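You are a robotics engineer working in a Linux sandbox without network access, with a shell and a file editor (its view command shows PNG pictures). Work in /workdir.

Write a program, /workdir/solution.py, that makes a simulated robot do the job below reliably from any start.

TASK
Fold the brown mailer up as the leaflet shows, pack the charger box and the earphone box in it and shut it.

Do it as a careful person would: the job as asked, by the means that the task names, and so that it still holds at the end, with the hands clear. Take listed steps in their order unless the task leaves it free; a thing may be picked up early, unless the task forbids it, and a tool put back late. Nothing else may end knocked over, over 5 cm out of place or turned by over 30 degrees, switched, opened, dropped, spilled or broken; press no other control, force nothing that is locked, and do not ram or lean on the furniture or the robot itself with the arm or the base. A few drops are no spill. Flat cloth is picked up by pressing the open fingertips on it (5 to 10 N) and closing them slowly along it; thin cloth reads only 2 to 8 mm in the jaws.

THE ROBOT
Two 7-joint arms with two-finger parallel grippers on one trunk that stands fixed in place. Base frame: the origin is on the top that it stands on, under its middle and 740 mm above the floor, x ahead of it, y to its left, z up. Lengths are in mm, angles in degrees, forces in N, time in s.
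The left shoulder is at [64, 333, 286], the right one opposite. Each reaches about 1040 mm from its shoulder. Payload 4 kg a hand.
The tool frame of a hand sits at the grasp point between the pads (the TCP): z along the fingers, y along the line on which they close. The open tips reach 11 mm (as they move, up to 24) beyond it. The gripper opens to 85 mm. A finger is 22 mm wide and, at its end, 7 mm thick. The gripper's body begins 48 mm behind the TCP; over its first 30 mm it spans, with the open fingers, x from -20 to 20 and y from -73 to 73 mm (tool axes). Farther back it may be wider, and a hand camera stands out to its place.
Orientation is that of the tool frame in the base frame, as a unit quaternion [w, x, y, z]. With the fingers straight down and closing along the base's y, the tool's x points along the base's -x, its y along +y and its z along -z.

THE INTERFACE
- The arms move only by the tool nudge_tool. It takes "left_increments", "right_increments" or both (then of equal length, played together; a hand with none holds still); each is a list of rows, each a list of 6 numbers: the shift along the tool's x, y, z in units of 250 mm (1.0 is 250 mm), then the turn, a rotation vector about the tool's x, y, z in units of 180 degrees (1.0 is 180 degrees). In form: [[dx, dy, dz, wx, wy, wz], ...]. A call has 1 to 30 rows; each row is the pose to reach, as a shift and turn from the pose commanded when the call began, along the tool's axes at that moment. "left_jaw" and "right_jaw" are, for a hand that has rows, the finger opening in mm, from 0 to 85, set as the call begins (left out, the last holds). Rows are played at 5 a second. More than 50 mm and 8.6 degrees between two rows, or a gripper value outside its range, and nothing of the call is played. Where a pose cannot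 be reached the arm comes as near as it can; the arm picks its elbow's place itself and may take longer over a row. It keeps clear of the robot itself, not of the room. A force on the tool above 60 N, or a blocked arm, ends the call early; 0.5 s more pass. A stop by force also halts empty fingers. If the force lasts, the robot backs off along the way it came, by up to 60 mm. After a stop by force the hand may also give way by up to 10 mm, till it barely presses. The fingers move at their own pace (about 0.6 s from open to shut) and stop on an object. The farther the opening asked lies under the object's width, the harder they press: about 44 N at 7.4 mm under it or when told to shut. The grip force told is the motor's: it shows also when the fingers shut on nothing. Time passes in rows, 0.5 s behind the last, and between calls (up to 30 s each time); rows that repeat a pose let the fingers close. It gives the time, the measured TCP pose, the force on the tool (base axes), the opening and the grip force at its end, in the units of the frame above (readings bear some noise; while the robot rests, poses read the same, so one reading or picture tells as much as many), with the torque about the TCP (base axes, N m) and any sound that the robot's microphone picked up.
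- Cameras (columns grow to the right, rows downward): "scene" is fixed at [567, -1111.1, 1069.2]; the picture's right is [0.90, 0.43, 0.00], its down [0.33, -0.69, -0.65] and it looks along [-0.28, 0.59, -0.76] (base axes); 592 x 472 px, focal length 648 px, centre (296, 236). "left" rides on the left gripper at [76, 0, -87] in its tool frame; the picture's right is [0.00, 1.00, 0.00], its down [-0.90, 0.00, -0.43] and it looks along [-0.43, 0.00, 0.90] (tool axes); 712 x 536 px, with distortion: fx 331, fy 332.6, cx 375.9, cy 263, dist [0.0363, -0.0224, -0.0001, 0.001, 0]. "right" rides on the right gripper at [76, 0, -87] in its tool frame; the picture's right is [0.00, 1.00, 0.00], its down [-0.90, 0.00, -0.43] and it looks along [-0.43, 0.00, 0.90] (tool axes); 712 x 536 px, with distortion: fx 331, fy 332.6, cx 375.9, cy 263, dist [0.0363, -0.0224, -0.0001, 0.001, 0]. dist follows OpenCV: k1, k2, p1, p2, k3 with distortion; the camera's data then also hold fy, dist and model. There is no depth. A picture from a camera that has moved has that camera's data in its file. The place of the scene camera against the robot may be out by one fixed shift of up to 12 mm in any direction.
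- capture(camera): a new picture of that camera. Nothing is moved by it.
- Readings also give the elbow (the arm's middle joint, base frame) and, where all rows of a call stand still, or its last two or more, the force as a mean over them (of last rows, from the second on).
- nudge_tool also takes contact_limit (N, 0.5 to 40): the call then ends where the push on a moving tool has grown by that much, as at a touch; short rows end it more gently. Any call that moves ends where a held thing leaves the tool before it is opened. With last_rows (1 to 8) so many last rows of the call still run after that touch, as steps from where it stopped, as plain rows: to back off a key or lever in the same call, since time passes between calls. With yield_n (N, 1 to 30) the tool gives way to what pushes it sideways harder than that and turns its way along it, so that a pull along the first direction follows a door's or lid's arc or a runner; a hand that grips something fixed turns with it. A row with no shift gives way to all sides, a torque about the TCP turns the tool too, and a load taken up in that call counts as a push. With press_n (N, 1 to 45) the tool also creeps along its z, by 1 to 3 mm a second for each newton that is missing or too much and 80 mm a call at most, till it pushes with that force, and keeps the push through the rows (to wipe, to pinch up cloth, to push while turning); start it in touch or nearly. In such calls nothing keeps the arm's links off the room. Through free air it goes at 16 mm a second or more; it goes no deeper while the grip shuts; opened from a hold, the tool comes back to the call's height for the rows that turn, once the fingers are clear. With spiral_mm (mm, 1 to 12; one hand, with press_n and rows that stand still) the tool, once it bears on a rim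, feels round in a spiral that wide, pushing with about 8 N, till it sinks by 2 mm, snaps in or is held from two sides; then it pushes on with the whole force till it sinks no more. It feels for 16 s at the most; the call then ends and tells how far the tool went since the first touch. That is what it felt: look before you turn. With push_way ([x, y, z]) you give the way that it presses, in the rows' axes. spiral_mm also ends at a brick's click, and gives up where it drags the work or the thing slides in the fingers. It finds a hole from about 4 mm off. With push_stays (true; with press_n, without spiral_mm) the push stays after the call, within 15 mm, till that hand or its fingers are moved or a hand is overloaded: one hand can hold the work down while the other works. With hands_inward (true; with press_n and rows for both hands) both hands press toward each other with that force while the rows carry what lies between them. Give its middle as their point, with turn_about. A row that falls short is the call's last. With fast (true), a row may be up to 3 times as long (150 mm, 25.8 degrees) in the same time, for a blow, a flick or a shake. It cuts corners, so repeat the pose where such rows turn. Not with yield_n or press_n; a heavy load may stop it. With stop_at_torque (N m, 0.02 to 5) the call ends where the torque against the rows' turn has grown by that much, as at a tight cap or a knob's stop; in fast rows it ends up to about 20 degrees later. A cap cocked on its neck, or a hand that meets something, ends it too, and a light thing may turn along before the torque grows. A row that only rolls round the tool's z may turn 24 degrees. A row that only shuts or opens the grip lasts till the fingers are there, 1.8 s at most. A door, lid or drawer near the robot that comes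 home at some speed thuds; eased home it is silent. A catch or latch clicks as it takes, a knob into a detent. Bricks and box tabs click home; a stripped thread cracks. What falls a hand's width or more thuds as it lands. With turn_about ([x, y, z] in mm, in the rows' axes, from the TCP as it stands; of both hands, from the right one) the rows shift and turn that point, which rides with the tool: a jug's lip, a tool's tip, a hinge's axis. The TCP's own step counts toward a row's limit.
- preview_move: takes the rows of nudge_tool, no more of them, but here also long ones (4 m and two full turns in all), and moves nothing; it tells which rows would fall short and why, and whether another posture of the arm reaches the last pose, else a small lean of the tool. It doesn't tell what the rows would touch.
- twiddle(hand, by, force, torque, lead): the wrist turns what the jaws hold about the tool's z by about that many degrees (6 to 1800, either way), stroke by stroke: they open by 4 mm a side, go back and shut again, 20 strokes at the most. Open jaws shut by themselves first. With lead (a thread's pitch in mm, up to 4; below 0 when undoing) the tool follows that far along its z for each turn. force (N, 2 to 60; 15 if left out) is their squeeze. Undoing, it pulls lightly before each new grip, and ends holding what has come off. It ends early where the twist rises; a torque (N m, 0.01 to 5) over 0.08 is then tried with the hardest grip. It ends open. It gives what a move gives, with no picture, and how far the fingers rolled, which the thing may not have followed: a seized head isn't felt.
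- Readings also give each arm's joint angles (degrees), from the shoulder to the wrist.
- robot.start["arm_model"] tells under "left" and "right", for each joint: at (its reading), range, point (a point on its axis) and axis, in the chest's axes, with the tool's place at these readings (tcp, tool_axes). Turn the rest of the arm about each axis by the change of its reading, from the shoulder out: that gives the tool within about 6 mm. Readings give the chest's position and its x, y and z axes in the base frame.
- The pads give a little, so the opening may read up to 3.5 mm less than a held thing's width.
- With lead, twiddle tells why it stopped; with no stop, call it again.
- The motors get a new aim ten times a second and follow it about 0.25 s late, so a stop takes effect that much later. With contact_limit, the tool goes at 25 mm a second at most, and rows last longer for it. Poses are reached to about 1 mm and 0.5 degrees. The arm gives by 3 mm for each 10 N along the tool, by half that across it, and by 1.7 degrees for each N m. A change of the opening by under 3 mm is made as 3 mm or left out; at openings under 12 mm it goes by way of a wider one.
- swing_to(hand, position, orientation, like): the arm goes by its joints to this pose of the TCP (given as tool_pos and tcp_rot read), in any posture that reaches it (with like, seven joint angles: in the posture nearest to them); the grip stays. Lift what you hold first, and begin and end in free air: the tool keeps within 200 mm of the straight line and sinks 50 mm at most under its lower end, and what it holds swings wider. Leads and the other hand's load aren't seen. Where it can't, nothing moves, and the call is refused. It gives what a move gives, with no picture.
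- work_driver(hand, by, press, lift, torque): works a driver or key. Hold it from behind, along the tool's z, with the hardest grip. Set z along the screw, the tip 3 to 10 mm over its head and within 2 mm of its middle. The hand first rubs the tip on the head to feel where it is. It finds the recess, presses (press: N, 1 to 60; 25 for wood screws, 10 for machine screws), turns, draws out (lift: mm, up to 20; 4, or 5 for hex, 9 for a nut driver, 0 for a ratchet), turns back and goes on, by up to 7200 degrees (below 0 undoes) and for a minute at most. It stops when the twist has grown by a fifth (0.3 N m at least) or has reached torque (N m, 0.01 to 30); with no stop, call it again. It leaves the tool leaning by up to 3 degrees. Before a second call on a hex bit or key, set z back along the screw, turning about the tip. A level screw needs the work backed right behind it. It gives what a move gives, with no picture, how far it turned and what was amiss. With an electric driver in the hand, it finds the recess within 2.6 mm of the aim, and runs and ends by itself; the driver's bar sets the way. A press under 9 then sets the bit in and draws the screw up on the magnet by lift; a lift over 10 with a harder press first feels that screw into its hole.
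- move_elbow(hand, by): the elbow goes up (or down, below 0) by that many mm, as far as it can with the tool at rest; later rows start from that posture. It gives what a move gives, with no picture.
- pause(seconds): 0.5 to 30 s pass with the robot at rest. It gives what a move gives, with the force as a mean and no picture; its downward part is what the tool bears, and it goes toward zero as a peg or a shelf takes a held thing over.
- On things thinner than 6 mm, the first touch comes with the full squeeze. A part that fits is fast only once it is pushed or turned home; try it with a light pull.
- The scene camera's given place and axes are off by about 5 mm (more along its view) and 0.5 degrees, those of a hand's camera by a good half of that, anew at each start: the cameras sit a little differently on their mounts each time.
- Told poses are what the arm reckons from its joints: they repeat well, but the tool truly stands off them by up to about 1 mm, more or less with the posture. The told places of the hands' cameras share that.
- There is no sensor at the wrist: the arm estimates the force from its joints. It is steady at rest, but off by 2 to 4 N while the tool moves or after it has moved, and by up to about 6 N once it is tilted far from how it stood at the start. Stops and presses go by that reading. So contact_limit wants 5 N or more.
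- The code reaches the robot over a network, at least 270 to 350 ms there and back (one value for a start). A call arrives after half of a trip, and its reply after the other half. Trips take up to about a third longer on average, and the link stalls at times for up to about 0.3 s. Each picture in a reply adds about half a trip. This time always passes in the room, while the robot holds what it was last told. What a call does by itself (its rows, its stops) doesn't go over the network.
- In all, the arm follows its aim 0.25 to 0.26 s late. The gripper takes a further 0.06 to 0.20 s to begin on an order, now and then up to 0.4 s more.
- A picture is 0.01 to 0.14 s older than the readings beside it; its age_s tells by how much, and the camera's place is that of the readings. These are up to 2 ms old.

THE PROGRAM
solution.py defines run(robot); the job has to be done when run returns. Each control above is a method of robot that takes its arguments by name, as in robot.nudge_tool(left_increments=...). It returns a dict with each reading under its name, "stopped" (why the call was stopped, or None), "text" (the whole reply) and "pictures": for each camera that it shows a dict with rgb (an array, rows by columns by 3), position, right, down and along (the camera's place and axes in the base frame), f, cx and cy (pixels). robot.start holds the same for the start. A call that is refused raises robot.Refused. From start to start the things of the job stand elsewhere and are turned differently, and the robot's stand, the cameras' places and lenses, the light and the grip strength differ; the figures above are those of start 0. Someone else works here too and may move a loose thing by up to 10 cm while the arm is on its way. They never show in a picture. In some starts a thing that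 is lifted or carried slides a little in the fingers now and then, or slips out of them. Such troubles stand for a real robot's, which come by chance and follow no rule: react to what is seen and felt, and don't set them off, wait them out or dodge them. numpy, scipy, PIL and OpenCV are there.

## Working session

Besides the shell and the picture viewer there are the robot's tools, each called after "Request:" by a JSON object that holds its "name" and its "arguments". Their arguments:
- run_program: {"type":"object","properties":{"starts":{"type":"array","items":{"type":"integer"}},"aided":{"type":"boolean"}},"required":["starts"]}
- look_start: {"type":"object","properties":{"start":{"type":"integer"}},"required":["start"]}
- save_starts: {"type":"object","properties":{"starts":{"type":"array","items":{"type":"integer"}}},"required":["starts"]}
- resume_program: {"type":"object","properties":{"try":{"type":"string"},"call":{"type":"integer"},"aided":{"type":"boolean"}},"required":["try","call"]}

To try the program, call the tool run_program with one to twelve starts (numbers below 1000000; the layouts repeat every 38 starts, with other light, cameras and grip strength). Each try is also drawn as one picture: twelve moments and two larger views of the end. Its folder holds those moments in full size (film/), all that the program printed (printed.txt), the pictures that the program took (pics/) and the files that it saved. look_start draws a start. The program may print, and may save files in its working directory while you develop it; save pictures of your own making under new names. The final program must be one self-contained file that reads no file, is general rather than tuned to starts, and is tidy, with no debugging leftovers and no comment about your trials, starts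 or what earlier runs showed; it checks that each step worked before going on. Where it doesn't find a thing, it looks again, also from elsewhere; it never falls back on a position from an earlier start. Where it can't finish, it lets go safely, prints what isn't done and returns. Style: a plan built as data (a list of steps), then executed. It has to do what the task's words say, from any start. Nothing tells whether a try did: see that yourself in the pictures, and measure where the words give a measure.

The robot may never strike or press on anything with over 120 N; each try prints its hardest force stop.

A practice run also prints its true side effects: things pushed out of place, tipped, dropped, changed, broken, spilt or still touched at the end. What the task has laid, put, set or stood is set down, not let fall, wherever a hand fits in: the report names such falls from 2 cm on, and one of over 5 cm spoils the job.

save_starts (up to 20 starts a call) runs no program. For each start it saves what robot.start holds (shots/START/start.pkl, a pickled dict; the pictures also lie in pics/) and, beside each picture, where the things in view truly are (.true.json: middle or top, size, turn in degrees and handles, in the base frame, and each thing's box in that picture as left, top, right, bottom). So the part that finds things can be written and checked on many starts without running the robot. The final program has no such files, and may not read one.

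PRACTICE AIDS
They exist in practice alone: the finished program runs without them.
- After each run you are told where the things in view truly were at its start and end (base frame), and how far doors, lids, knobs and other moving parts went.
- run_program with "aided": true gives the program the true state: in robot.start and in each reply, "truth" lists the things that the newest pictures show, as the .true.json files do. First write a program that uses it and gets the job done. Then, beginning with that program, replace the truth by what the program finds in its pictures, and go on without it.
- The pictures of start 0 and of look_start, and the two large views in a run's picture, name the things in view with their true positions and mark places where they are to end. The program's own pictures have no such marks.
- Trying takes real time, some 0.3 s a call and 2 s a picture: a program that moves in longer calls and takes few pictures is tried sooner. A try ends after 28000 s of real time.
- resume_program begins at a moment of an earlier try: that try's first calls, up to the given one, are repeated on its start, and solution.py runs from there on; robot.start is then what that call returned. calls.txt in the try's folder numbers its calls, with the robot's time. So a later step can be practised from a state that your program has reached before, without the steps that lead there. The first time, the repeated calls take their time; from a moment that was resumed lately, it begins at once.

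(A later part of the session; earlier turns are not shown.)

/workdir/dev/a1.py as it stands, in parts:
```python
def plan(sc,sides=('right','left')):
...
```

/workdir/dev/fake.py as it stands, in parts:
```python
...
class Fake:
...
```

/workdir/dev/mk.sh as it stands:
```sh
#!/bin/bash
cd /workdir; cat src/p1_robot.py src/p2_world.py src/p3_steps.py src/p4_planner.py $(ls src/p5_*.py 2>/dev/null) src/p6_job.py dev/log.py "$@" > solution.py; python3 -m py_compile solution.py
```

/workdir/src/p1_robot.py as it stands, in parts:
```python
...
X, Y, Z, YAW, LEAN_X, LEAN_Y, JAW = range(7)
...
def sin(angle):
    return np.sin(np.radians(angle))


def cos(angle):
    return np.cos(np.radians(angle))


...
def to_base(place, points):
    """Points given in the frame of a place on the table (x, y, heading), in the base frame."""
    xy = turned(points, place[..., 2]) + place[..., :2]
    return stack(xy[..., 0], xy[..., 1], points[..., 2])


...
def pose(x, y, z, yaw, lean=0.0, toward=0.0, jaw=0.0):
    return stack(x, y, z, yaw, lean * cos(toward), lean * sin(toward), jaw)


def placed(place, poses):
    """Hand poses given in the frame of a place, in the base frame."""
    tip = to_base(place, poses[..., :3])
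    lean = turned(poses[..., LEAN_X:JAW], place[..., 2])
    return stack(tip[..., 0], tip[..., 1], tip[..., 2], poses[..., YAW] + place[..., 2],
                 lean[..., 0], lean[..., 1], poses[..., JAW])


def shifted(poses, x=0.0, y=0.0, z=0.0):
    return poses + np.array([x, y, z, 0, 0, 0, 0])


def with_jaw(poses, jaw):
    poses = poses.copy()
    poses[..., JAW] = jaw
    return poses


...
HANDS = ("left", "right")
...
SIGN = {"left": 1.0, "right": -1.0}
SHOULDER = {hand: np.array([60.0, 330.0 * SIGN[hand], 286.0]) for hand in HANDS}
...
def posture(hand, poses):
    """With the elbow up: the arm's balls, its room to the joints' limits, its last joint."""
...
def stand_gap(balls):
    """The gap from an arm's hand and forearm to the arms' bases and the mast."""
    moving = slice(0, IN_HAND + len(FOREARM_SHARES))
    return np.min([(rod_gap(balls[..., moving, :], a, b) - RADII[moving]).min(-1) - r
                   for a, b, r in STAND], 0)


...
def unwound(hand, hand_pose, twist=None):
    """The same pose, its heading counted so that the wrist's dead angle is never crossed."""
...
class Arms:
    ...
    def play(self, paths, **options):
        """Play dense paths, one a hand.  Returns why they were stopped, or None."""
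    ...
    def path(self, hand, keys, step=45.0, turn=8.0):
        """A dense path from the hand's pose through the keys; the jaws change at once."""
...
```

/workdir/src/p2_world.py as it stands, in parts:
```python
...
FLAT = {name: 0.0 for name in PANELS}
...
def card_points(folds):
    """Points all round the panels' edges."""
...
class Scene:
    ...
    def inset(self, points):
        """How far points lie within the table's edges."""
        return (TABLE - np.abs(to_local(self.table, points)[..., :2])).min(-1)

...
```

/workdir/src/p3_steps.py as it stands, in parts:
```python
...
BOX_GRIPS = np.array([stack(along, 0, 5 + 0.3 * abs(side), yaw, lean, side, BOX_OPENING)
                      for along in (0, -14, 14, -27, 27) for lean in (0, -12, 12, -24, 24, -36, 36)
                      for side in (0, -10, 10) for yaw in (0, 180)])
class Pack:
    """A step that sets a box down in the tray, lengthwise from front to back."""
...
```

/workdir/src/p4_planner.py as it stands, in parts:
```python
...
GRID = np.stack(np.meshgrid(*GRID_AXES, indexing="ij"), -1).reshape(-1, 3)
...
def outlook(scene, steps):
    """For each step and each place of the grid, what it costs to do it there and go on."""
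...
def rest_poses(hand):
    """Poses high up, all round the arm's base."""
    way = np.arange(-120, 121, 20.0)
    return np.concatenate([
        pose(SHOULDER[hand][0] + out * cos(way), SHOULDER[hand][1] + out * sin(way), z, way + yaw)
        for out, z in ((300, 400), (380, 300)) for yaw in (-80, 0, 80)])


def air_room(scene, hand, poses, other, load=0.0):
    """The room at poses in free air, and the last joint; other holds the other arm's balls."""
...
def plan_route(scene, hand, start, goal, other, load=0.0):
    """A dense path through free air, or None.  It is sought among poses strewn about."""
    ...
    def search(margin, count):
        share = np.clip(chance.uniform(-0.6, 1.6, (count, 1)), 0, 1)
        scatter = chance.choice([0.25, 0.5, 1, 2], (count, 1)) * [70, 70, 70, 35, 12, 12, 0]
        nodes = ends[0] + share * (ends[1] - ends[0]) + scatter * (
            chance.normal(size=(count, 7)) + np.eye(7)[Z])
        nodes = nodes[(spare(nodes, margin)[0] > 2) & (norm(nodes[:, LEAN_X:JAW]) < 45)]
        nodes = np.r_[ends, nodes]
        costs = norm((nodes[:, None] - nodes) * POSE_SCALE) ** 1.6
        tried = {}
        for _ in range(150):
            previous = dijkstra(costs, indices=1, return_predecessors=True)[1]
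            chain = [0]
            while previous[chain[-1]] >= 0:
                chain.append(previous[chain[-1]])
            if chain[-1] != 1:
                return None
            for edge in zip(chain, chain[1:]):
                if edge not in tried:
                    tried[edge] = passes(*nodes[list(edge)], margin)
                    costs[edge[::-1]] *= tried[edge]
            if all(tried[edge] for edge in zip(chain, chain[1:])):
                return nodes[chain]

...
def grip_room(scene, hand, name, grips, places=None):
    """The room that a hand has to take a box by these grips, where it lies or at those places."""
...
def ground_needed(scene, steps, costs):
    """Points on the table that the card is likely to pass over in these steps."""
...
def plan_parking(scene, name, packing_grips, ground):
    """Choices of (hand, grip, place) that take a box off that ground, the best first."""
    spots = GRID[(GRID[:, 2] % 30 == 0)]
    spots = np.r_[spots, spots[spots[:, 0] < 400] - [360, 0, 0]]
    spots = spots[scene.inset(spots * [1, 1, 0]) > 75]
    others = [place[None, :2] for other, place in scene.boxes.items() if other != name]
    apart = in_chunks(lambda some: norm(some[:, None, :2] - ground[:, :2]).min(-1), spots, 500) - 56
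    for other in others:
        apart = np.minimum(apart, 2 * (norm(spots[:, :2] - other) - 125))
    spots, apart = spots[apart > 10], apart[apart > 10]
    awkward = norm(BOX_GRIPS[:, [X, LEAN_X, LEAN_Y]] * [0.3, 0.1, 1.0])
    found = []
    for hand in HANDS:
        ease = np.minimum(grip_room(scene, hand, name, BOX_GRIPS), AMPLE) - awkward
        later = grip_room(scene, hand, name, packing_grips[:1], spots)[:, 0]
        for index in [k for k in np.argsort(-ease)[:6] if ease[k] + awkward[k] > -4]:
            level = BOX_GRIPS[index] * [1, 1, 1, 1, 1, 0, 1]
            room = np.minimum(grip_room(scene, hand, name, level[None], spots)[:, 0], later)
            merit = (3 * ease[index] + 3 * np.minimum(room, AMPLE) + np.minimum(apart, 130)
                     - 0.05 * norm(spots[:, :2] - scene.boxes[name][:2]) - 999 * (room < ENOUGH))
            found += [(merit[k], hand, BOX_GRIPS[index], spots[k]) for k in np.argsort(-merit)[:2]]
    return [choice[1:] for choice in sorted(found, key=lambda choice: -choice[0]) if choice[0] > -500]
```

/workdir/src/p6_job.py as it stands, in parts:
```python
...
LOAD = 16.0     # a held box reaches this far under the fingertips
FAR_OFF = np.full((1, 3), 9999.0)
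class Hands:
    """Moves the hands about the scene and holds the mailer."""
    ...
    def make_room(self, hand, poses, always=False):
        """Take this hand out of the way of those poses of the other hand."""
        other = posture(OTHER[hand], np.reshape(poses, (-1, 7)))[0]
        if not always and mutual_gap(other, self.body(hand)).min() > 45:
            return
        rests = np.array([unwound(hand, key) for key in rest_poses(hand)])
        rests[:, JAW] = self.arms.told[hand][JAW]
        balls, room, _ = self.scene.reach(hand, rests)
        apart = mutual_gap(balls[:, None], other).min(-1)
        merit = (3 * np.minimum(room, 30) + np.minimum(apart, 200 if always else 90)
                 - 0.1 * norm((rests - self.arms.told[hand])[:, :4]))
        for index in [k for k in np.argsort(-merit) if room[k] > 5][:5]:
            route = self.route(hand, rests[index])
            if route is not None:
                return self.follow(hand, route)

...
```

```bash
cd /workdir; cat dev/a0.py dev/a1.py dev/a2.py dev/log.py dev/fake.py dev/lg.sh dev/wk.sh; cat /tmp/t10.py /tmp/t9.py
```

```text
W={6:((10,100,90.),(-250,150,90.)),24:((363,-259,-45.),(455,-26,-42.))}
def truth_look(J,robot,cams=('scene',)):
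    for cam in cams: robot.capture(camera=cam)
    t={x['name']:x for x in robot.truth}
    if 'brown mailer' in t:
        m=t['brown mailer']; J.scene.mailer=np.array([*m['centre'][:2],m['yaw']],float)
    for n in BOXES:
        if n in t and t[n]['centre'][2]<30: J.scene.boxes[n]=np.array([*t[n]['centre'][:2],t[n]['yaw']],float)
def setup(robot):
    robot=Spy(robot); J=Hands(robot); sc=J.scene
    truth_look(J,robot,())
    a=J.arms
    a.play({h:a.path(h,[shifted(a.told[h],z=330-a.told[h][Z]),pose(380,170*SIGN[h],330,-90*SIGN[h],0,0,85)]) for h in HANDS})
    for h in HANDS: a.settle(h)
    k=6 if sc.mailer[1]>0 else 24
    sc.table,sc.leaflet=map(np.array,W[k])
    return robot,J,sc,a
def state(J,hand,tag=''):
    m=J.arms.measured(hand); t=J.arms.told[hand]; pl=J.scene.mailer
    log('     ',tag,'tip',to_local(pl,m[:3]),'told',to_local(pl,t[:3]),'lean',turned(m[4:6],-pl[2]),'F',to_local(pl*[0,0,1],J.arms.force(hand)),'Fo',to_local(pl*[0,0,1],J.arms.force(OTHER[hand])))

def resume(robot,k):
    robot=Spy(robot); J=Hands(robot); sc=J.scene; a=J.arms
    sc.table,sc.leaflet=map(np.array,W[k])
    for h in HANDS:
        if 1<a.gap(h)<8: a.move(h,with_jaw(a.told[h],34))
        if a.told[h][Z]<60:
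            for _ in range(2):
                if not a.move(h,drawn_back(a.told[h],110-a.told[h][Z]),20): break
        a.settle(h)
    truth_look(J,robot,('scene','left','right'))
    return robot,J,sc,a
def attach(robot,k):
    robot=Spy(robot); J=Hands(robot); sc=J.scene; a=J.arms
    sc.table,sc.leaflet=map(np.array,W[k])
    for h in HANDS:
        if a.gap(h)<8: a.told[h][JAW]=0
    truth_look(J,robot,('scene','left','right'))
    return robot,J,sc,a
def hinges(robot,*names):
    log('     ',{SH[x['name'][13:]]:round(x['now'],1) for x in robot.truth if SH.get(x['name'][13:]) in names})
def plan(sc,sides=('right','left')):
    f,fr=flap_step(),front_step()
    for s in(f,fr): s.prepare(FLAT)
    r=[s.rooms(sc,sc.mailer[None])[0] for s in(f,fr)]
    first=[front_step(),flap_step()] if r[1]>r[0] else [flap_step(),front_step()]
    steps=first+[raise_step(),back_step()]
    for k,s in enumerate(sides):
        steps+=[ear_step(s,'back'),ear_step(s,'front')]+[side_step(s)]
    steps+=[wing_step(s) for s in SIDES]+[Pack('charger box',24,48),Pack('earphone box',-26),shut_step()]
    f=FLAT
    for s in steps: s.prepare(f); f=s.after
    return steps
def do(robot,J,sc,steps,first=False):
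    costs=outlook(replace(sc,boxes={}),steps)
    packs=[s for s in steps if isinstance(s,Pack)]
    def clear(ground,rest):
        for p in packs:
            if p.name in sc.boxes:
                easy=max(grip_room(sc,h,p.name,p.grips).max() for h in HANDS)
                if sc.box_gap(ground,p.name).min()<22 or easy<ENOUGH:
                    ch=plan_parking(sc,p.name,p.grips,np.r_[ground,ground_needed(sc,rest,costs)])
                    log(' park',p.name,easy,len(ch)); J.park(p.name,ch); truth_look(J,robot)
    for k,s in enumerate(steps):
      try:
        log('==',s.name); sc.folds=s.before
        if k==0: clear(ground_needed(sc,steps,costs),steps)
        if s.rooms(sc,sc.mailer[None])[0]<ENOUGH and not (first and s is steps[0]):
            c=costs[s.name]
            if s in packs: c=c+cost_of(s.rooms(sc,GRID))
            legs=plan_drag(sc,c); clear(trail(sc.folds,legs),steps[k:])
            for leg in legs:
                log(' drag',leg[0],leg[1],leg[2][-1]); J.drag(*leg)
            truth_look(J,robot)
        if s in packs:
            truth_look(J,robot,('scene','left','right'))
            r=s.choices(sc,sc.mailer[None])[0]; h,w=np.unravel_index(r.argmax(),r.shape); log(' room',r); log(' work')
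            J.pack(HANDS[h],s.name,s.grips[w],s.ways[w]); truth_look(J,robot,('scene',HANDS[h]))
            for n in BOXES:
                if n in sc.boxes: log(' room box',n,to_local(sc.mailer,sc.boxes[n]*[1,1,0]),sc.boxes[n][2]-sc.mailer[2])
            sc.packed.append(s.name)
            for n in sc.packed: sc.boxes.pop(n,None)
            continue
        for n in sc.packed: sc.boxes.pop(n,None)
        clear(footprint(s,sc.mailer),steps[k:])
        b=best_ways(sc,s,sc.mailer[None],J.held)[0]
        hand=HANDS[int(b[1])]; way=s.ways[int(b[2])]; hold=s.holds[int(b[3])]
        log(' room %.1f'%b[0],hand,'hold',hold,'way',way[1].keys[0])
        if b[0]<-5: raise Halt('no room')
        J.take_hold(OTHER[hand],hold); truth_look(J,robot,('scene',OTHER[hand])); log(' work')
        J.work(hand,way); sc.folds=s.after; truth_look(J,robot,('scene',hand))
        now={x['name'][13:]:x['now'] for x in robot.truth if 'now' in x}
        if s.name.endswith('side') and now.get(s.name[:-4]+'outer wall',90)<80: raise Halt('sprang open')
      except Halt as e:
        log('HALT',e); print('HALT',s.name,e); break
def run(robot):
    robot,J,sc,a=resume(robot,6)
    do(robot,J,sc,plan(sc)[4:])
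    J.let_go(); robot.capture(camera='scene'); a.wait(3)

# ---- dev logging
import time as _time
np.set_printoptions(precision=1, suppress=True, linewidth=220)
LOG=open('log.txt','w')
PEND=[]
def log(*a):
    if PEND: print(PEND.pop(),file=LOG)
    print(*a,file=LOG,flush=True)
_play=Arms.play
def _logged(self,paths,**k):
    r=_play(self,paths,**k)
    if PEND:
        for h in paths:
            if norm(self.lag(h))>1.4: PEND[0]+=' lag%s'%np.round(self.lag(h),1)
        print(PEND.pop(),file=LOG,flush=True)
    return r
Arms.play=_logged
SH={'right inner wall':'Ri','right wall top':'Rt','right outer wall':'Ro','right front ear':'Rfe','right back ear':'Rbe','right lid wing':'Rw','left inner wall':'Li','left wall top':'Lt','left outer wall':'Lo','left front ear':'Lfe','left back ear':'Lbe','left lid wing':'Lw','front wall':'F','back wall':'B','lid':'Lid','tuck flap':'T'}
def tstr(r):
    out=[]
    for x in sorted(r.get('truth',[]) or [],key=lambda x:SH.get(x['name'][13:],'')):
        n=x['name']
        if n=='brown mailer': out.append('M%d,%d,%d y%d t%d'%(*x['centre'],x['yaw'],x['tilt']))
        elif n[13:] in SH and abs(x['now'])>=1: out.append('%s=%d'%(SH[n[13:]],x['now']))
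    return ' '.join(out)
class Spy:
    def __init__(s,r): s.r=r; s.start=r.start; s.Refused=r.Refused; s.n=0; s.truth=r.start.get('truth')
    def __getattr__(s,name):
        f=getattr(s.r,name)
        def call(**k):
            r=f(**k); s.n+=1
            if r.get('truth'): s.truth=r['truth']
            if name in('nudge_tool','pause','move_elbow'):
                hs=[h for h in HANDS if h+'_increments' in k]
                fs=' '.join('%s[%d %d %d]'%(h[0],*r[h+'_contact_force']) for h in HANDS)
                extra=[l for l in r['text'].split('\n') if 'reach' in l or 'short' in l]
                if PEND: print(PEND.pop(),file=LOG,flush=True)
                PEND.append(' '.join(map(str,('  #%d %.0fs'%(s.n,r['time_s']),name[:5],''.join(h[0].upper()+str(len(k[h+'_increments']))+' g%.1f'%r[h+'_finger_gap'] for h in hs),fs,tstr(r),r['stopped'] or '',r.get('sound') or '',*extra))))
            return r
        return call
import sys,time
for f in ('p1_robot','p2_world','p3_steps','p4_planner','p6_job'): exec(open(f'/workdir/src/{f}.py').read())
np.set_printoptions(precision=1,suppress=True,linewidth=200)
import pickle
class Fake:
    class Refused(Exception): pass
    def __init__(s,k):
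        s.start=pickle.load(open(f'/workdir/shots/{k}/start.pkl','rb')); s.state={k:v for k,v in s.start.items() if k!='pictures'}; s.n=0; s.rows=0
        s.state['stopped']=None; s.state['text']=''
    def nudge_tool(s,**k):
        s.n+=1; st=s.state=dict(s.state)
        for h in HANDS:
            if h+'_increments' in k:
                rows=np.array(k[h+'_increments']); R=Rotation.from_quat(np.roll(st[h+'_tcp_rot'],-1)); s.rows+=len(rows)
                d=np.diff(np.r_[np.zeros((1,6)),rows],axis=0); assert norm(d[:,:3]).max()*250<50, d
                rr=Rotation.from_rotvec(np.r_[np.zeros((1,3)),rows[:,3:]]*np.pi); assert np.degrees((rr[:-1].inv()*rr[1:]).magnitude()).max()<8.6
                st[h+'_tool_pos']=st[h+'_tool_pos']+R.apply(rows[-1,:3]*250)
                st[h+'_tcp_rot']=np.roll((R*rr[-1]).as_quat(),1)
                if h+'_jaw' in k: st[h+'_finger_gap']=max(k[h+'_jaw'],2)
                p=pose_of(st[h+'_tool_pos'],st[h+'_tcp_rot'],0); b,_,j7=posture(h,p)
                st[h+'_elbow']=b[ELBOW]; st[h+'_joint angles']=[0]*6+[SIGN[h]*j7]
                st[h+'_contact_force']=[0,0,HOLD_FORCE*(p[Z]<-3)]
        return st
    def pause(s,**k): return s.state
    def move_elbow(s,**k): return s.state
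#!/bin/bash
# compact log view: only changed hinge values
python3 - "$@" <<'P'
import sys,re
for f in sys.argv[1:]:
    print('#####',f); last={}
    for l in open(f'/workdir/runs/{f}/log.txt'):
        l=l.rstrip()
        if l.startswith('  #'):
            cur=dict(re.findall(r' (\w+)=(-?\d+)',l)); m=re.search(r'M-?\d+,\S+ y\S+ t\S+',l)
            l2=re.sub(r' \w+=-?\d+','',l)
            if m:
                if last.get('M')==m.group(0): l2=l2.replace(m.group(0),'')
                cur['M']=m.group(0)
            ch=[f'{k}={v}' for k,v in cur.items() if k!='M' and abs(int(v)-int(last.get(k,0)))>=2]
            for k,v in cur.items():
                if k=='M' or f'{k}={v}' in ch: last[k]=v
            l=re.sub(' +',' ',l2.replace('nudge','').replace('; the commanded pose is now the measured one','')+' '+' '.join(ch))
        print(l[:230])
P
#!/bin/bash
# only the working part of the named steps
r=$1; shift
dev/lg.sh $r | awk -v pat="$1" '/^==/{on=($0~pat); w=0; if(on)print; next} on&&/^ room|HALT/{print; next} on&&/^ work/{w=1; next} on&&w&&!/move_/' | sed 's/ g0.0//; s/lag\[/[/' | cut -c1-150
exec(open('/workdir/dev/fake.py').read())
exec(open('/workdir/dev/a1.py').read())
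def log(*a): print(*a)
def truth_look(*a): pass
r=Fake(6); J=Hands(r); sc=J.scene; sc.table,sc.leaflet,sc.mailer=map(np.array,((10,100,90.),(-250,150,90.),(224,64,57.)))
sc.boxes={'charger box':np.array([18,-229,14.]),'earphone box':np.array([182,334,122.])}
J.check_grip=lambda *a:None; r.truth=[]
a=J.arms
a.play({h:a.path(h,[shifted(a.told[h],z=330-a.told[h][Z]),pose(380,170*SIGN[h],330,-90*SIGN[h],0,0,85)]) for h in HANDS})
t=time.time(); do(r,J,sc,plan(sc),True); print(time.time()-t,r.n,r.rows)
exec(open('/workdir/dev/fake.py').read())
import glob,json
def truth(s):
    o={}
    for f in glob.glob(f'/workdir/shots/{s}/pics/*.true.json'):
        for t in json.load(open(f))['things']: o[t['name']]=t
    return o
leans=[-36,-22,-11,0,11,22,36]
G=np.array([pose(0,0,5,yaw,l,0,74) for yaw in(0,180) for l in leans])
for k in range(38):
    t=truth(k); sc=Scene(); sc.table=np.array([0,0,90.])+[-2000,0,0]; sc.table[2]=-90; sc.table[0]=2000
    m=t['brown mailer']; out='%2d M%4d %4d %4d '%(k,*m['centre'][:2],m['yaw'])
    for n in BOXES:
        if n not in t: out+=' no '+n; continue
        pl=np.array([*t[n]['centre'][:2],t[n]['yaw']])
        loc=to_local(np.array([*m['centre'][:2],m['yaw']]),np.array(t[n]['centre']))
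        out+=' | %4d %4d %4d d%3d'%(*pl,card_gap(loc[None],FLAT)[0]+13)
        for h in HANDS:
            r=sc.reach(h,placed(pl,G))[1]
            out+=' %s any%4d pack%4d'%(h[0],r.max(),max(r[5],r[7+1]))
    print(out)
```

```bash
cd /workdir; cat > /tmp/t11.py <<'E'
exec(open('/workdir/dev/fake.py').read())
r=Fake(6); J=Hands(r); sc=J.scene; sc.table,sc.leaflet,sc.mailer=map(np.array,((10,100,90.),(-250,150,90.),(224,64,57.)))
sc.boxes={'charger box':np.array([18,-229,14.]),'earphone box':np.array([182,334,122.])}
for h in HANDS:
    rm=grip_room(sc,h,'charger box',BOX_GRIPS)
    for k in np.argsort(-rm)[:8]:
        p=placed(sc.boxes['charger box'],BOX_GRIPS[k]); b,ro,tw=posture(h,p)
        print(h,BOX_GRIPS[k],'room %.1f joint %.1f stand %.1f twist %.0f'%(rm[k],ro,stand_gap(b),tw))
E
python3 /tmp/t11.py; python3 /tmp/t9.py | cut -c1-200
```

```text
left [ 27.   0.   8. 180.  36.  10.  74.] room 0.5 joint 30.1 stand 8.5 twist 150
left [27.  0.  8.  0. 36. 10. 74.] room 0.5 joint 51.0 stand 8.5 twist -30
left [ 27.   0.   8. 180.  24.  10.  74.] room -0.2 joint 57.2 stand 7.8 twist 132
left [27.  0.  8.  0. 24. 10. 74.] room -0.2 joint 64.7 stand 7.8 twist -48
left [-27.   0.   8.   0.  12.  10.  74.] room -0.8 joint 59.9 stand 7.2 twist -88
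left [-27.   0.   8. 180.  12.  10.  74.] room -0.8 joint 59.9 stand 7.2 twist 92
left [27.  0.  8.  0. 12. 10. 74.] room -0.8 joint 59.8 stand 7.2 twist -79
left [ 27.   0.   8. 180.  12.  10.  74.] room -0.8 joint 59.8 stand 7.2 twist 101
right [ 27.   0.   8. 180.  36.  10.  74.] room 0.5 joint 1.9 stand 8.5 twist -169
right [27.  0.  8.  0. 36. 10. 74.] room 0.5 joint 13.1 stand 8.5 twist 11
right [ 14.   0.   8. 180.  36.  10.  74.] room -2.0 joint -1.5 stand 6.0 twist -171
right [14.  0.  8.  0. 36. 10. 74.] room -2.0 joint 3.1 stand 6.0 twist 9
right [-27.   0.   8. 180. -24.  10.  74.] room -5.8 joint -5.8 stand 21.6 twist -21
right [-27.   0.   8.   0. -24.  10.  74.] room -5.8 joint -5.8 stand 21.6 twist 159
right [ 0.  0.  8.  0. 36. 10. 74.] room -7.5 joint -7.5 stand 5.9 twist 6
right [  0.   0.   8. 180.  36.  10.  74.] room -7.5 joint -7.5 stand 5.9 twist -174
 0 M 248 -243   62  |  126 -701  148 d230 l any-204 pack-237 r any  98 pack  98 |  153   53  -46 d 72 l any  53 pack  39 r any  39 pack  39
 1 M 203 -221   78  |  240 -520  161 d 53 l any -57 pack -84 r any 104 pack 104 |  157  249 -140 d218 l any   2 pack -54 r any  13 pack  13
 2 M 239  397 -151  |  516  734   68 d174 l any 115 pack  45 r any-232 pack-304 |    0  170   25 d 87 l any  15 pack   3 r any  26 pack  12
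 3 M 170   25   84  |  252 -360   64 d143 l any  83 pack  82 r any  64 pack  12 |  179  335  -36 d 78 l any  33 pack -17 r any  33 pack  30
 4 M 231  289   59  |  160 -120  135 d155 l any  93 pack  93 r any  15 pack -14 |   89  605  -93 d 93 l any 113 pack 113 r any -82 pack -82
 5 M 166  -28   92  |  210 -335 -141 d 77 l any  61 pack  58 r any  61 pack  10 |   13  224 -137 d 88 l any  -6 pack -11 r any  -2 pack -20
 6 M 224   64   57  |   18 -229   14 d126 l any -11 pack -18 r any -39 pack -69 |  182  334  122 d 59 l any  21 pack -33 r any  21 pack  19
 7 M 230 -406  -54  |   96 -102   64 d 93 l any  21 pack   9 r any   8 pack  -1 |  603 -584   -9 d149 l any-221 pack-260 r any 115 pack  27
 8 M 218  257   77  |   84 -109 -104 d155 l any  24 pack  -7 r any   5 pack   5 |   78  663 -134 d179 l any 100 pack 100 r any-131 pack-177
 9 M 192  -82  120  |  251 -406 -174 d 79 l any -24 pack -24 r any 104 pack  73 |  161  254   -9 d 91 l any  47 pack  -3 r any  47 pack  45
10 M 255 -416  -65  |  160  -51   81 d139 l any  40 pack  40 r any  22 pack  16 |  495 -569  -77 d 94 l any -79 pack-149 r any 105 pack  93
11 M 257 -313  114  |  147 -620  -44 d 91 l any -87 pack-135 r any 104 pack 104 |   42 -165 -103 d 76 l any   9 pack  -7 r any  -7 pack  -7
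12 M 231  245   55  |  119  -56  114 d 79 l any  47 pack  44 r any   9 pack -15 |   73  760 -111 d242 l any 110 pack  97 r any-180 pack-245
13 M 143  152 -104  |   61  560  131 d144 l any  98 pack  86 r any -24 pack -72 |  293 -124  126 d 87 l any 107 pack  69 r any  76 pack  76
14 M 269  -85   72  |  275 -467   -6 d130 l any -48 pack -61 r any 104 pack 104 |   16  157  177 d 79 l any  12 pack -10 r any  47 pack  43
15 M 285 -453  -35  |  106  -71 -130 d162 l any  11 pack   5 r any   2 pack  -8 |  568 -608  161 d 89 l any-203 pack-250 r any 115 pack  24
16 M 214  439 -150  |  653  528 -166 d193 l any 100 pack   4 r any-176 pack-224 |  126   80 -104 d111 l any   8 pack   2 r any  52 pack  52
17 M 188 -275   85  |  268 -619   10 d104 l any-244 pack-246 r any  91 pack  91 |  112  135   92 d170 l any  18 pack   9 r any  38 pack -21
18 M 299 -380  -68  |   95  -81 -129 d122 l any  15 pack  11 r any  -7 pack -14 |  552 -504  109 d 65 l any -48 pack-118 r any 109 pack  88
19 M 202 -252   87  |  230 -580  -72 d 94 l any  -7 pack -74 r any 109 pack 109 |   32  127  170 d141 l any  19 pack  -3 r any  19 pack  15
20 M 191 -137  112  |  234 -559  132 d176 l any -15 pack -73 r any 113 pack 113 |   72  166  -34 d 94 l any  49 pack  13 r any  52 pack  52
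21 M  74 -163  -86  |  278  199  132 d177 l any 108 pack 107 r any  99 pack  80 |  392 -468  142 d182 l any  28 pack -30 r any 109 pack 109
22 M 286 -411  -79  |  145 -134  -37 d 67 l any  82 pack  80 r any   4 pack   0 |  582 -580 -149 d 78 l any-322 pack-326 r any 115 pack  79
23 M 110 -161 -106  |  146  201  133 d126 l any  88 pack  31 r any  71 pack  71 |    5 -448  -59 d 73 l any  -7 pack  -7 r any  32 pack -22
24 M 256 -310 -117  |  102   70 -137 d189 l any   0 pack -28 r any  62 pack  45 |  551 -562   72 d 93 l any-167 pack-209 r any 115 pack  90
25 M 168  194   88  |   17 -159  -29 d126 l any  31 pack  21 r any  -4 pack  -9 |  184  546  113 d121 l any  93 pack  88 r any   4 pack -52
26 M 244 -176   60  |  295 -483  -36 d131 l any -23 pack -23 r any 113 pack 113 |  129  209  -77 d131 l any  51 pack  13 r any  31 pack  17
27 M 251 -406   -8  |  119 -106  -69 d 80 l any  58 pack  41 r any   6 pack -27 |  576 -573   38 d113 l any-301 pack-301 r any 115 pack  83
28 M 252  456 -158  |  513  698   25 d101 l any 115 pack  21 r any-255 pack-304 |   99  165 -177 d106 l any  32 pack -19 r any  59 pack  53
29 M 225 -241   53  |   16  129  -28 d134 l any   6 pack   6 r any  11 pack   6 |  212 -519 -175 d 91 l any-132 pack-132 r any  91 pack  80
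30 M 218  -23  101  |  233 -390  -38 d131 l any  21 pack -29 r any 107 pack  56 |   69  160  177 d 53 l any  23 pack -26 r any  57 pack  50
31 M 259  207  101  |   84 -185  -50 d188 l any  32 pack   7 r any -17 pack -17 |  236  593  -47 d151 l any  82 pack  82 r any-110 pack-143
32 M 171   32   50  |  197 -376  -17 d199 l any   6 pack -58 r any  83 pack  21 |  171  351    6 d100 l any  51 pack  -9 r any  13 pack  -5
33 M 217  165  112  |   16 -195 -147 d147 l any  33 pack  32 r any  21 pack -35 |   14  470  -54 d127 l any  75 pack  21 r any -21 pack -56
34 M 248  461 -120  |  478  658 -165 d 54 l any 113 pack  66 r any-236 pack-272 |   66  137 -159 d140 l any -18 pack -20 r any  57 pack  57
35 M 279 -416  -24  |  164   47  -91 d205 l any  26 pack  15 r any  49 pack  49 |  494 -627  -48 d 54 l any-137 pack-204 r any 111 pack  64
36 M 258 -216   59  |  233 -515  -52 d 81 l any -24 pack -24 r any 109 pack 109 no earphone box
37 M 180 -119   77  |  206 -641  -19 d271 l any-179 pack-203 r any  98 pack  98 |  139  223  -12 d 92 l any  44 pack  -6 r any  44 pack  41
```

View /workdir/shots/6/pics/000_scene.png

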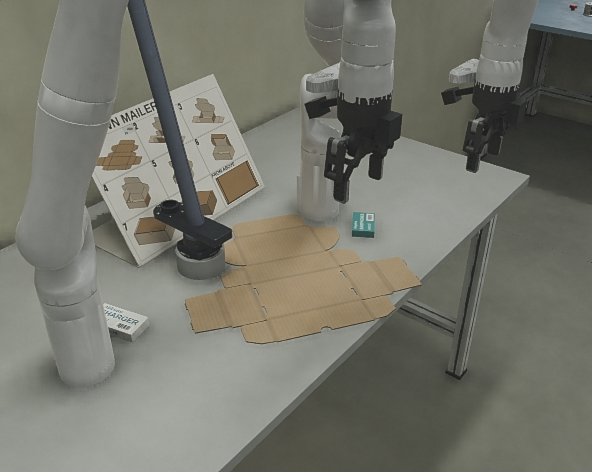

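```bash
cd /workdir; cat > /tmp/t11.py <<'E'
exec(open('/workdir/dev/fake.py').read())
r=Fake(6); J=Hands(r); sc=J.scene; sc.table,sc.leaflet,sc.mailer=map(np.array,((10,100,90.),(-250,150,90.),(224,64,57.)))
sc.boxes={'charger box':np.array([18,-229,14.]),'earphone box':np.array([182,334,122.])}
a=J.arms
a.play({h:a.path(h,[shifted(a.told[h],z=330-a.told[h][Z]),pose(380,170*SIGN[h],330,-90*SIGN[h],0,0,85)]) for h in HANDS})
exec(open('/workdir/dev/a1.py').read())
p=Pack('charger box',24,48)
ground=to_base(sc.mailer,card_points(FLAT)*[1,1,0])
ch=plan_parking(sc,'charger box',p.grips,ground)
for hand,grip,place in ch:
    up = unwound(hand, shifted(placed(sc.boxes['charger box'], grip), z=70))
    down = with_jaw(placed(place, grip * [1, 1, 1, 1, 1, 0, 1]), 0)
    t=time.time()
    out=[]
    for a_,b_,load in (a.told[hand], up, 0), (up, shifted(down, z=60), LOAD):
        ends=np.array([a_,unwound(hand,b_)])
        out.append((air_room(sc,hand,ends,FAR_OFF,load),plan_route(sc,hand,a_,b_,FAR_OFF,load) is not None))
    print(hand,grip,place,out,'%.1f'%(time.time()-t))
E
python3 /tmp/t11.py
```

```text
left [27.  0.  5.  0. 36.  0. 74.] [ 200. -360.   30.] [((array([62.4, -2.6]), array([ 63.4, -56.4])), True), ((array([-2.6, 45. ]), array([-56.4, -75.2])), True)] 0.1
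left [27.  0.  5.  0. 36.  0. 74.] [ 200. -360.   60.] [((array([62.4, -2.6]), array([ 63.4, -56.4])), True), ((array([-2.6, 45. ]), array([-56.4, -82.6])), True)] 0.1
left [ 27.   0.   5. 180.  36.   0.  74.] [ 200. -360.   60.] [((array([62.4, -2.6]), array([ 63.4, 123.6])), True), ((array([-2.6, 45. ]), array([123.6,  97.4])), True)] 0.1
left [ 27.   0.   5. 180.  36.   0.  74.] [ 200. -360.   30.] [((array([62.4, -2.6]), array([ 63.4, 123.6])), True), ((array([-2.6, 45. ]), array([123.6, 104.8])), True)] 0.1
right [27.  0.  8.  0. 36. 10. 74.] [ -80. -400. -120.] [((array([62.4,  0.5]), array([-63.4,  21. ])), True), ((array([ 0.5, 48. ]), array([21. , -6.1])), False)] 2.3
right [27.  0.  8.  0. 36. 10. 74.] [ -40. -440. -120.] [((array([62.4,  0.5]), array([-63.4,  21. ])), True), ((array([ 0.5, 48. ]), array([21. , -2.2])), False)] 2.4
right [14.  0.  8.  0. 36. 10. 74.] [ -80. -400. -120.] [((array([62.4, -2. ]), array([-63.4,  20.7])), True), ((array([-2. , 47.5]), array([20.7, -6. ])), False)] 2.2
left [-14.   0.   5.   0. -12.   0.  74.] [ 280. -280.   30.] [((array([62.4, -3.9]), array([  63.4, -121.4])), True), ((array([-3.9, 45. ]), array([-121.4, -110.5])), True)] 0.7
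left [-14.   0.   5. 180. -12.   0.  74.] [ 280. -280.   30.] [((array([62.4, -3.9]), array([63.4, 58.6])), True), ((array([-3.9, 32.3]), array([58.6, 69.5])), True)] 0.7
right [14.  0.  8.  0. 36. 10. 74.] [ -40. -440. -120.] [((array([62.4, -2. ]), array([-63.4,  20.7])), True), ((array([-2., 48.]), array([20.7, -2.2])), False)] 2.2
left [-14.   0.   5.   0. -12.   0.  74.] [280. 520. 120.] [((array([62.4, -3.9]), array([  63.4, -121.4])), True), ((array([-3.9, 45. ]), array([-121.4, -118.8])), True)] 0.7
left [-14.   0.   5. 180. -12.   0.  74.] [280. 520. -60.] [((array([62.4, -3.9]), array([63.4, 58.6])), True), ((array([-3.9, 45. ]), array([ 58.6, -47.6])), True)] 0.7
right [ 27.   0.   8. 180.  36.  10.  74.] [-280. -520.  -60.] [((array([62.4,  0.5]), array([ -63.4, -159. ])), True), ((array([ 0.5, 35.5]), array([-159. ,  146.4])), False)] 2.1
right [ 14.   0.   8. 180.  36.  10.  74.] [-280. -520.  -60.] [((array([62.4, -2. ]), array([ -63.4, -159.3])), True), ((array([-2. , 35.7]), array([-159.3,  146.2])), False)] 2.0
right [ 27.   0.   8. 180.  36.  10.  74.] [-280. -480.  -60.] [((array([62.4,  0.5]), array([ -63.4, -159. ])), True), ((array([ 0.5, 32.7]), array([-159. ,  148.2])), False)] 2.1
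right [ 14.   0.   8. 180.  36.  10.  74.] [-280. -480.  -60.] [((array([62.4, -2. ]), array([ -63.4, -159.3])), True), ((array([-2., 33.]), array([-159.3,  148. ])), False)] 2.0
```

```bash
cd /workdir; cat > /tmp/t12.py <<'E'
exec(open('/workdir/dev/fake.py').read())
exec(open('/workdir/dev/a1.py').read())
r=Fake(6); J=Hands(r); sc=J.scene; sc.table,sc.leaflet,sc.mailer=map(np.array,((10,100,90.),(-250,150,90.),(224,64,57.)))
sc.boxes={'charger box':np.array([18,-229,14.]),'earphone box':np.array([182,334,122.])}
a=J.arms
a.play({h:a.path(h,[shifted(a.told[h],z=330-a.told[h][Z]),pose(380,170*SIGN[h],330,-90*SIGN[h],0,0,85)]) for h in HANDS})
t=time.time(); steps=plan(sc); print('plan',time.time()-t,[(s.name,len(s.ways),len(getattr(s,'holds',[]))) for s in steps])
t=time.time(); costs=outlook(replace(sc,boxes={}),steps); print('outlook',time.time()-t)
t=time.time(); ground=ground_needed(sc,steps,costs); print('ground',time.time()-t)
pickle.dump((costs,ground),open('/tmp/cg6.pkl','wb'))
for s in steps:
    c=costs[s.name]; k=c.argmin(); print(s.name,GRID[k],c[k], 'feasible',np.isfinite(c).sum())
p=steps[-3]
ch=plan_parking(sc,'charger box',p.grips,ground)
for c in ch: print(c)
import matplotlib; matplotlib.use('Agg'); import matplotlib.pyplot as P
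P.figure(figsize=(8,5)); P.plot(-ground[:,1],ground[:,0],'.'); P.plot([-c[2][1] for c in ch],[c[2][0] for c in ch],'rx'); P.axis('equal'); P.savefig('/tmp/g.png')
E
python3 /tmp/t12.py
```

```text
plan 11.902779340744019 [('front wall', 24, 37), ('flap', 18, 77), ('lid', 16, 42), ('back wall', 14, 24), ('right back ear', 23, 17), ('right front ear', 13, 19), ('right side', 4, 4), ('left back ear', 23, 16), ('left front ear', 12, 18), ('left side', 4, 2), ('left wing', 12, 14), ('right wing', 10, 4), ('charger box', 3, 0), ('earphone box', 3, 0), ('shut', 54, 140)]
outlook 72.71648716926575
ground 1.3130948543548584
front wall [ 280. -240.  -30.] 788.9671123754465 feasible 1756
flap [ 280. -240.  -30.] 784.9155964710332 feasible 1206
lid [ 280. -480.  -90.] 762.0976738789647 feasible 736
back wall [ 280. -480.  -90.] 762.0031793737878 feasible 793
right back ear [280. 240.  30.] 760.4017472394403 feasible 359
right front ear [ 280. -360.   90.] 61.172968508128726 feasible 925
right side [ 280. -360.   90.] 61.172968508128726 feasible 382
left back ear [ 280. -360.   90.] 60.40174723944027 feasible 371
left front ear [ 280. -360.   90.] 60.226038619578816 feasible 956
left side [ 280. -360.   90.] 60.226038619578816 feasible 351
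left wing [ 280. -360.   90.] 60.21166125116752 feasible 615
right wing [280. -80. -45.] 55.147497713022844 feasible 554
charger box [  80.  560. -180.] 0.0 feasible 1763
earphone box [  80.  560. -180.] 0.0 feasible 1843
shut [  80.  560. -180.] 0.0 feasible 1936
('right', array([27.,  0.,  8.,  0., 36., 10., 74.]), array([ -80., -440.,  -90.]))
('right', array([27.,  0.,  8.,  0., 36., 10., 74.]), array([ -80., -440., -120.]))
('right', array([14.,  0.,  8.,  0., 36., 10., 74.]), array([ -80., -440., -120.]))
('right', array([14.,  0.,  8.,  0., 36., 10., 74.]), array([ -80., -440.,  -90.]))
('left', array([-14.,   0.,   5.,   0., -12.,   0.,  74.]), array([-80., 560.,  30.]))
('left', array([-14.,   0.,   5., 180., -12.,   0.,  74.]), array([-80., 560.,  30.]))
('left', array([-14.,   0.,   5.,   0., -12.,   0.,  74.]), array([  0., 600.,   0.]))
('left', array([-14.,   0.,   5., 180., -12.,   0.,  74.]), array([  0., 600.,   0.]))
('left', array([27.,  0.,  5.,  0., 36.,  0., 74.]), array([-80., 440.,  90.]))
('left', array([27.,  0.,  5.,  0., 36.,  0., 74.]), array([-80., 440., 120.]))
('right', array([ 27.,   0.,   8., 180.,  36.,  10.,  74.]), array([-280., -520.,  -60.]))
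('right', array([ 14.,   0.,   8., 180.,  36.,  10.,  74.]), array([-280., -520.,  -60.]))
('left', array([ 27.,   0.,   5., 180.,  36.,   0.,  74.]), array([-280.,  560.,   60.]))
('left', array([ 27.,   0.,   5., 180.,  36.,   0.,  74.]), array([-280.,  600.,   60.]))
('right', array([ 27.,   0.,   8., 180.,  36.,  10.,  74.]), array([-280., -480.,  -60.]))
('right', array([ 14.,   0.,   8., 180.,  36.,  10.,  74.]), array([-280., -480.,  -60.]))Traceback (most recent call last):
  File "/tmp/t12.py", line 16, in <module>
    import matplotlib; matplotlib.use('Agg'); import matplotlib.pyplot as P
    ^^^^^^^^^^^^^^^^^
ModuleNotFoundError: No module named 'matplotlib'
```

```bash
cd /workdir; python3 - <<'E'
s=open('src/p4_planner.py').read()
s=s.replace('''    spots = GRID[(GRID[:, 2] % 30 == 0)]
    spots = np.r_[spots, spots[spots[:, 0] < 400] - [360, 0, 0]]
    spots = spots[scene.inset(spots * [1, 1, 0]) > 75]
''','''    spots = GRID[(GRID[:, 2] % 30 == 0) & (scene.inset(GRID * [1, 1, 0]) > 70)]
''')
open('src/p4_planner.py','w').write(s)
E
dev/lg.sh 035_start6 | head -30; grep -n "M[0-9]" runs/028_start6/log.txt | sed -n '86,92p' | cut -c1-200; ls runs/028_start6 | head; cat runs/035_start6/printed.txt | tail -30
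```

```text
##### 035_start6
 #1 252s L6 g61.6 l[2 3 -1] r[0 0 -1] M279,-37,2 y-164 t0 stopped in row 4 (left hand): the held thing left the tool B=88 F=86 Lbe=-13 Rbe=-13 Rfe=-11 T=43
 #2 253s L4 g61.6 l[0 1 -1] r[0 0 -1] 
== right back ear
 drag left [  0.  -56.5  26.    0.    0.    0.   34. ] [240. -80. -15.]
 #6 290s L19 g33.7 l[0 2 0] r[0 0 -1] 
 #7 294s L12 g33.7 l[0 1 0] r[0 0 -1] Lfe=-11
 #8 295s L5 g33.7 l[0 0 0] r[0 0 -1] 
 #9 297s L1 g2.9 l[0 1 0] r[0 0 -1] M279,-36,2 y-164 t0 B=86 F=89
 #10 299s R7 g0.0 l[0 0 0] r[-1 -1 -1] 
 #11 305s L24 g2.9 l[0 0 0] r[-1 -1 0] M242,-78,2 y-21 t0 
 #12 306s L1 g2.9 l[-1 1 -1] r[-1 -1 0] M240,-79,2 y-15 t0 
 room 26.9 right hold [-52.  -56.5  26.  180.  -12.   -0.   34. ] way [138.  108.4  16.  -25.   38.    0.    0. ]
 #14 308s L1 g34.1 l[-1 1 -1] r[-1 -1 0] M241,-80,2 y-15 t0 F=87
 #15 310s L6 g34.1 l[1 1 0] r[-1 -1 0] 
 #16 314s L18 g34.1 l[1 0 0] r[-1 -1 0] 
 #17 316s L5 g34.1 l[0 2 0] r[-1 -1 0] 
 #18 318s L5 g34.1 l[0 2 0] r[-1 -1 0] 
 #19 319s L1 g2.9 l[0 2 0] r[-1 -1 0] M241,-78,2 y-15 t0 B=84 F=89
 work
 #22 323s R10 g0.0 l[1 1 -1] r[0 -1 -1] lag[ 0.3 -0.6 1.4] 
 #23 325s R4 g0.0 l[2 1 -1] r[0 -1 -1] 
 #24 329s R19 g0.0 l[2 2 -1] r[1 -3 0] M241,-77,2 y-15 t0 lag[-0.1 1.4 -0.4] B=77 Rbe=147
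 #25 332s pause l[0 2 -1] r[1 -3 0] M240,-78,2 y-15 t0 
 #26 336s R13 g0.0 l[0 1 -1] r[0 -1 -2] M241,-78,2 y-15 t0 Rbe=83
== right front ear
 room 42.8 right hold [-52.  -56.5  26.  180.  -12.   -0.   34. ] way [ 138. -109.   27.  315.   18.    0.    0.]
 work
 #31 339s R4 g0.0 l[0 1 -2] r[0 0 0] lag[-0.1 1.1 -1.1] 
 #32 341s R4 g0.0 l[0 2 -1] r[0 0 0] 
112:  #105 284s pause  l[1 0 0] r[-7 -6 33] M271,-48,2 y-169 t0 B=87 F=71 Lbe=-13 Lfe=159 Lid=1 Rbe=-13 Rfe=-11  
113:  #106 288s nudge L11 g0.0 l[0 1 -2] r[-6 -5 33] M272,-48,2 y-169 t0 B=87 F=70 Lfe=90 Lid=1 Rbe=-13 Rfe=-11  
117:  #111 295s nudge L20 g0.0 l[0 0 0] r[-5 -5 33] M272,-47,2 y-169 t0 B=87 F=70 Lbe=-13 Lid=1 Rbe=-13 Rfe=-11  
118:  #112 297s nudge L4 g0.0 l[0 2 1] r[-5 -5 33] M272,-47,2 y-169 t0 B=87 F=70 Lbe=-13 Lid=1 Rbe=-13 Rfe=-11  
119:  #113 302s nudge L21 g0.0 l[1 2 0] r[-5 -5 33] M272,-47,2 y-169 t0 B=79 F=81 Lbe=151 Lfe=142 Lw=1 Rbe=-13 Rfe=-11  
120:  #114 305s pause  l[1 3 1] r[-5 -4 33] M272,-47,2 y-169 t0 B=79 F=81 Lbe=151 Lfe=142 Lw=1 Rbe=-13 Rfe=-11  
121:  #115 308s nudge L13 g0.0 l[-2 2 -3] r[-5 -4 33] M272,-47,2 y-169 t0 B=77 F=71 Lbe=86 Lfe=90 Lw=1 Rbe=-13 Rfe=-11  
calls.txt
film
film.png
log.txt
pics
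printed.txt
solution.py
HALT left back ear the right hand didn't get hold of the mailer
```

```bash
cd /workdir; time python3 /tmp/t10.py 2>&1 | cut -c1-200
```

```text
== front wall
 park charger box -16.187910682001956 14
   parks left [-14.   0.   5.   0. -12.   0.  74.] [  80.  600. -180.]
HALT there is no clear way for the left hand
HALT front wall there is no clear way for the left hand
95.44909191131592 4 116
real	1m35.:00s
user	1m30.763s
sys	0m5.182s
```

```bash
cd /workdir; python3 - <<'E'
s=open('src/p4_planner.py').read()
s=s.replace('''        nodes = ends[0] + share * (ends[1] - ends[0]) + scatter * (
            chance.normal(size=(count, 7)) + np.eye(7)[Z])
        nodes = nodes[''','''        nodes = ends[0] + share * (ends[1] - ends[0]) + scatter * (
            chance.normal(size=(count, 7)) + np.eye(7)[Z])
        nodes = np.r_[nodes, with_jaw(rest_poses(hand), ends[0, JAW])]
        nodes = nodes[''')
s=s.replace('''    way = np.arange(-120, 121, 20.0)
    return np.concatenate([
        pose(SHOULDER[hand][0] + out * cos(way), SHOULDER[hand][1] + out * sin(way), z, way + yaw)
        for out, z in ((300, 400), (380, 300)) for yaw in (-80, 0, 80)])
''','''    way = np.arange(-120, 121, 20.0)
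    return np.concatenate([
        pose(SHOULDER[hand][0] + out * cos(way), SHOULDER[hand][1] + out * sin(way), z, way + yaw)
        for out, z in ((300, 400), (380, 300), (270, 230)) for yaw in (-80, 0, 80)])
''')
open('src/p4_planner.py','w').write(s)
s=open('src/p6_job.py').read()
s=s.replace('''        rests = np.array([unwound(hand, key) for key in rest_poses(hand)])
        rests[:, JAW] = self.arms.told[hand][JAW]
''','''        rests = with_jaw(rest_poses(hand), self.arms.told[hand][JAW])
''')
open('src/p6_job.py','w').write(s)
E
cat > /tmp/t13.py <<'E'
exec(open('/workdir/dev/fake.py').read())
for h in HANDS:
    r=rest_poses(h); print(np.abs(np.array([unwound(h,k) for k in r])-r).max())
E
python3 /tmp/t13.py; time python3 /tmp/t10.py 2>&1 | cut -c1-200
```

```text
1.4210854715202004e-14
1.4210854715202004e-14
== front wall
 park charger box -16.187910682001956 14
   parks left [-14.   0.   5.   0. -12.   0.  74.] [  80.  600. -180.]
HALT there is no clear way for the left hand
HALT front wall there is no clear way for the left hand
103.6369092464447 4 116
real	1m44.135s
user	1m37.492s
sys	0m5.612s
```

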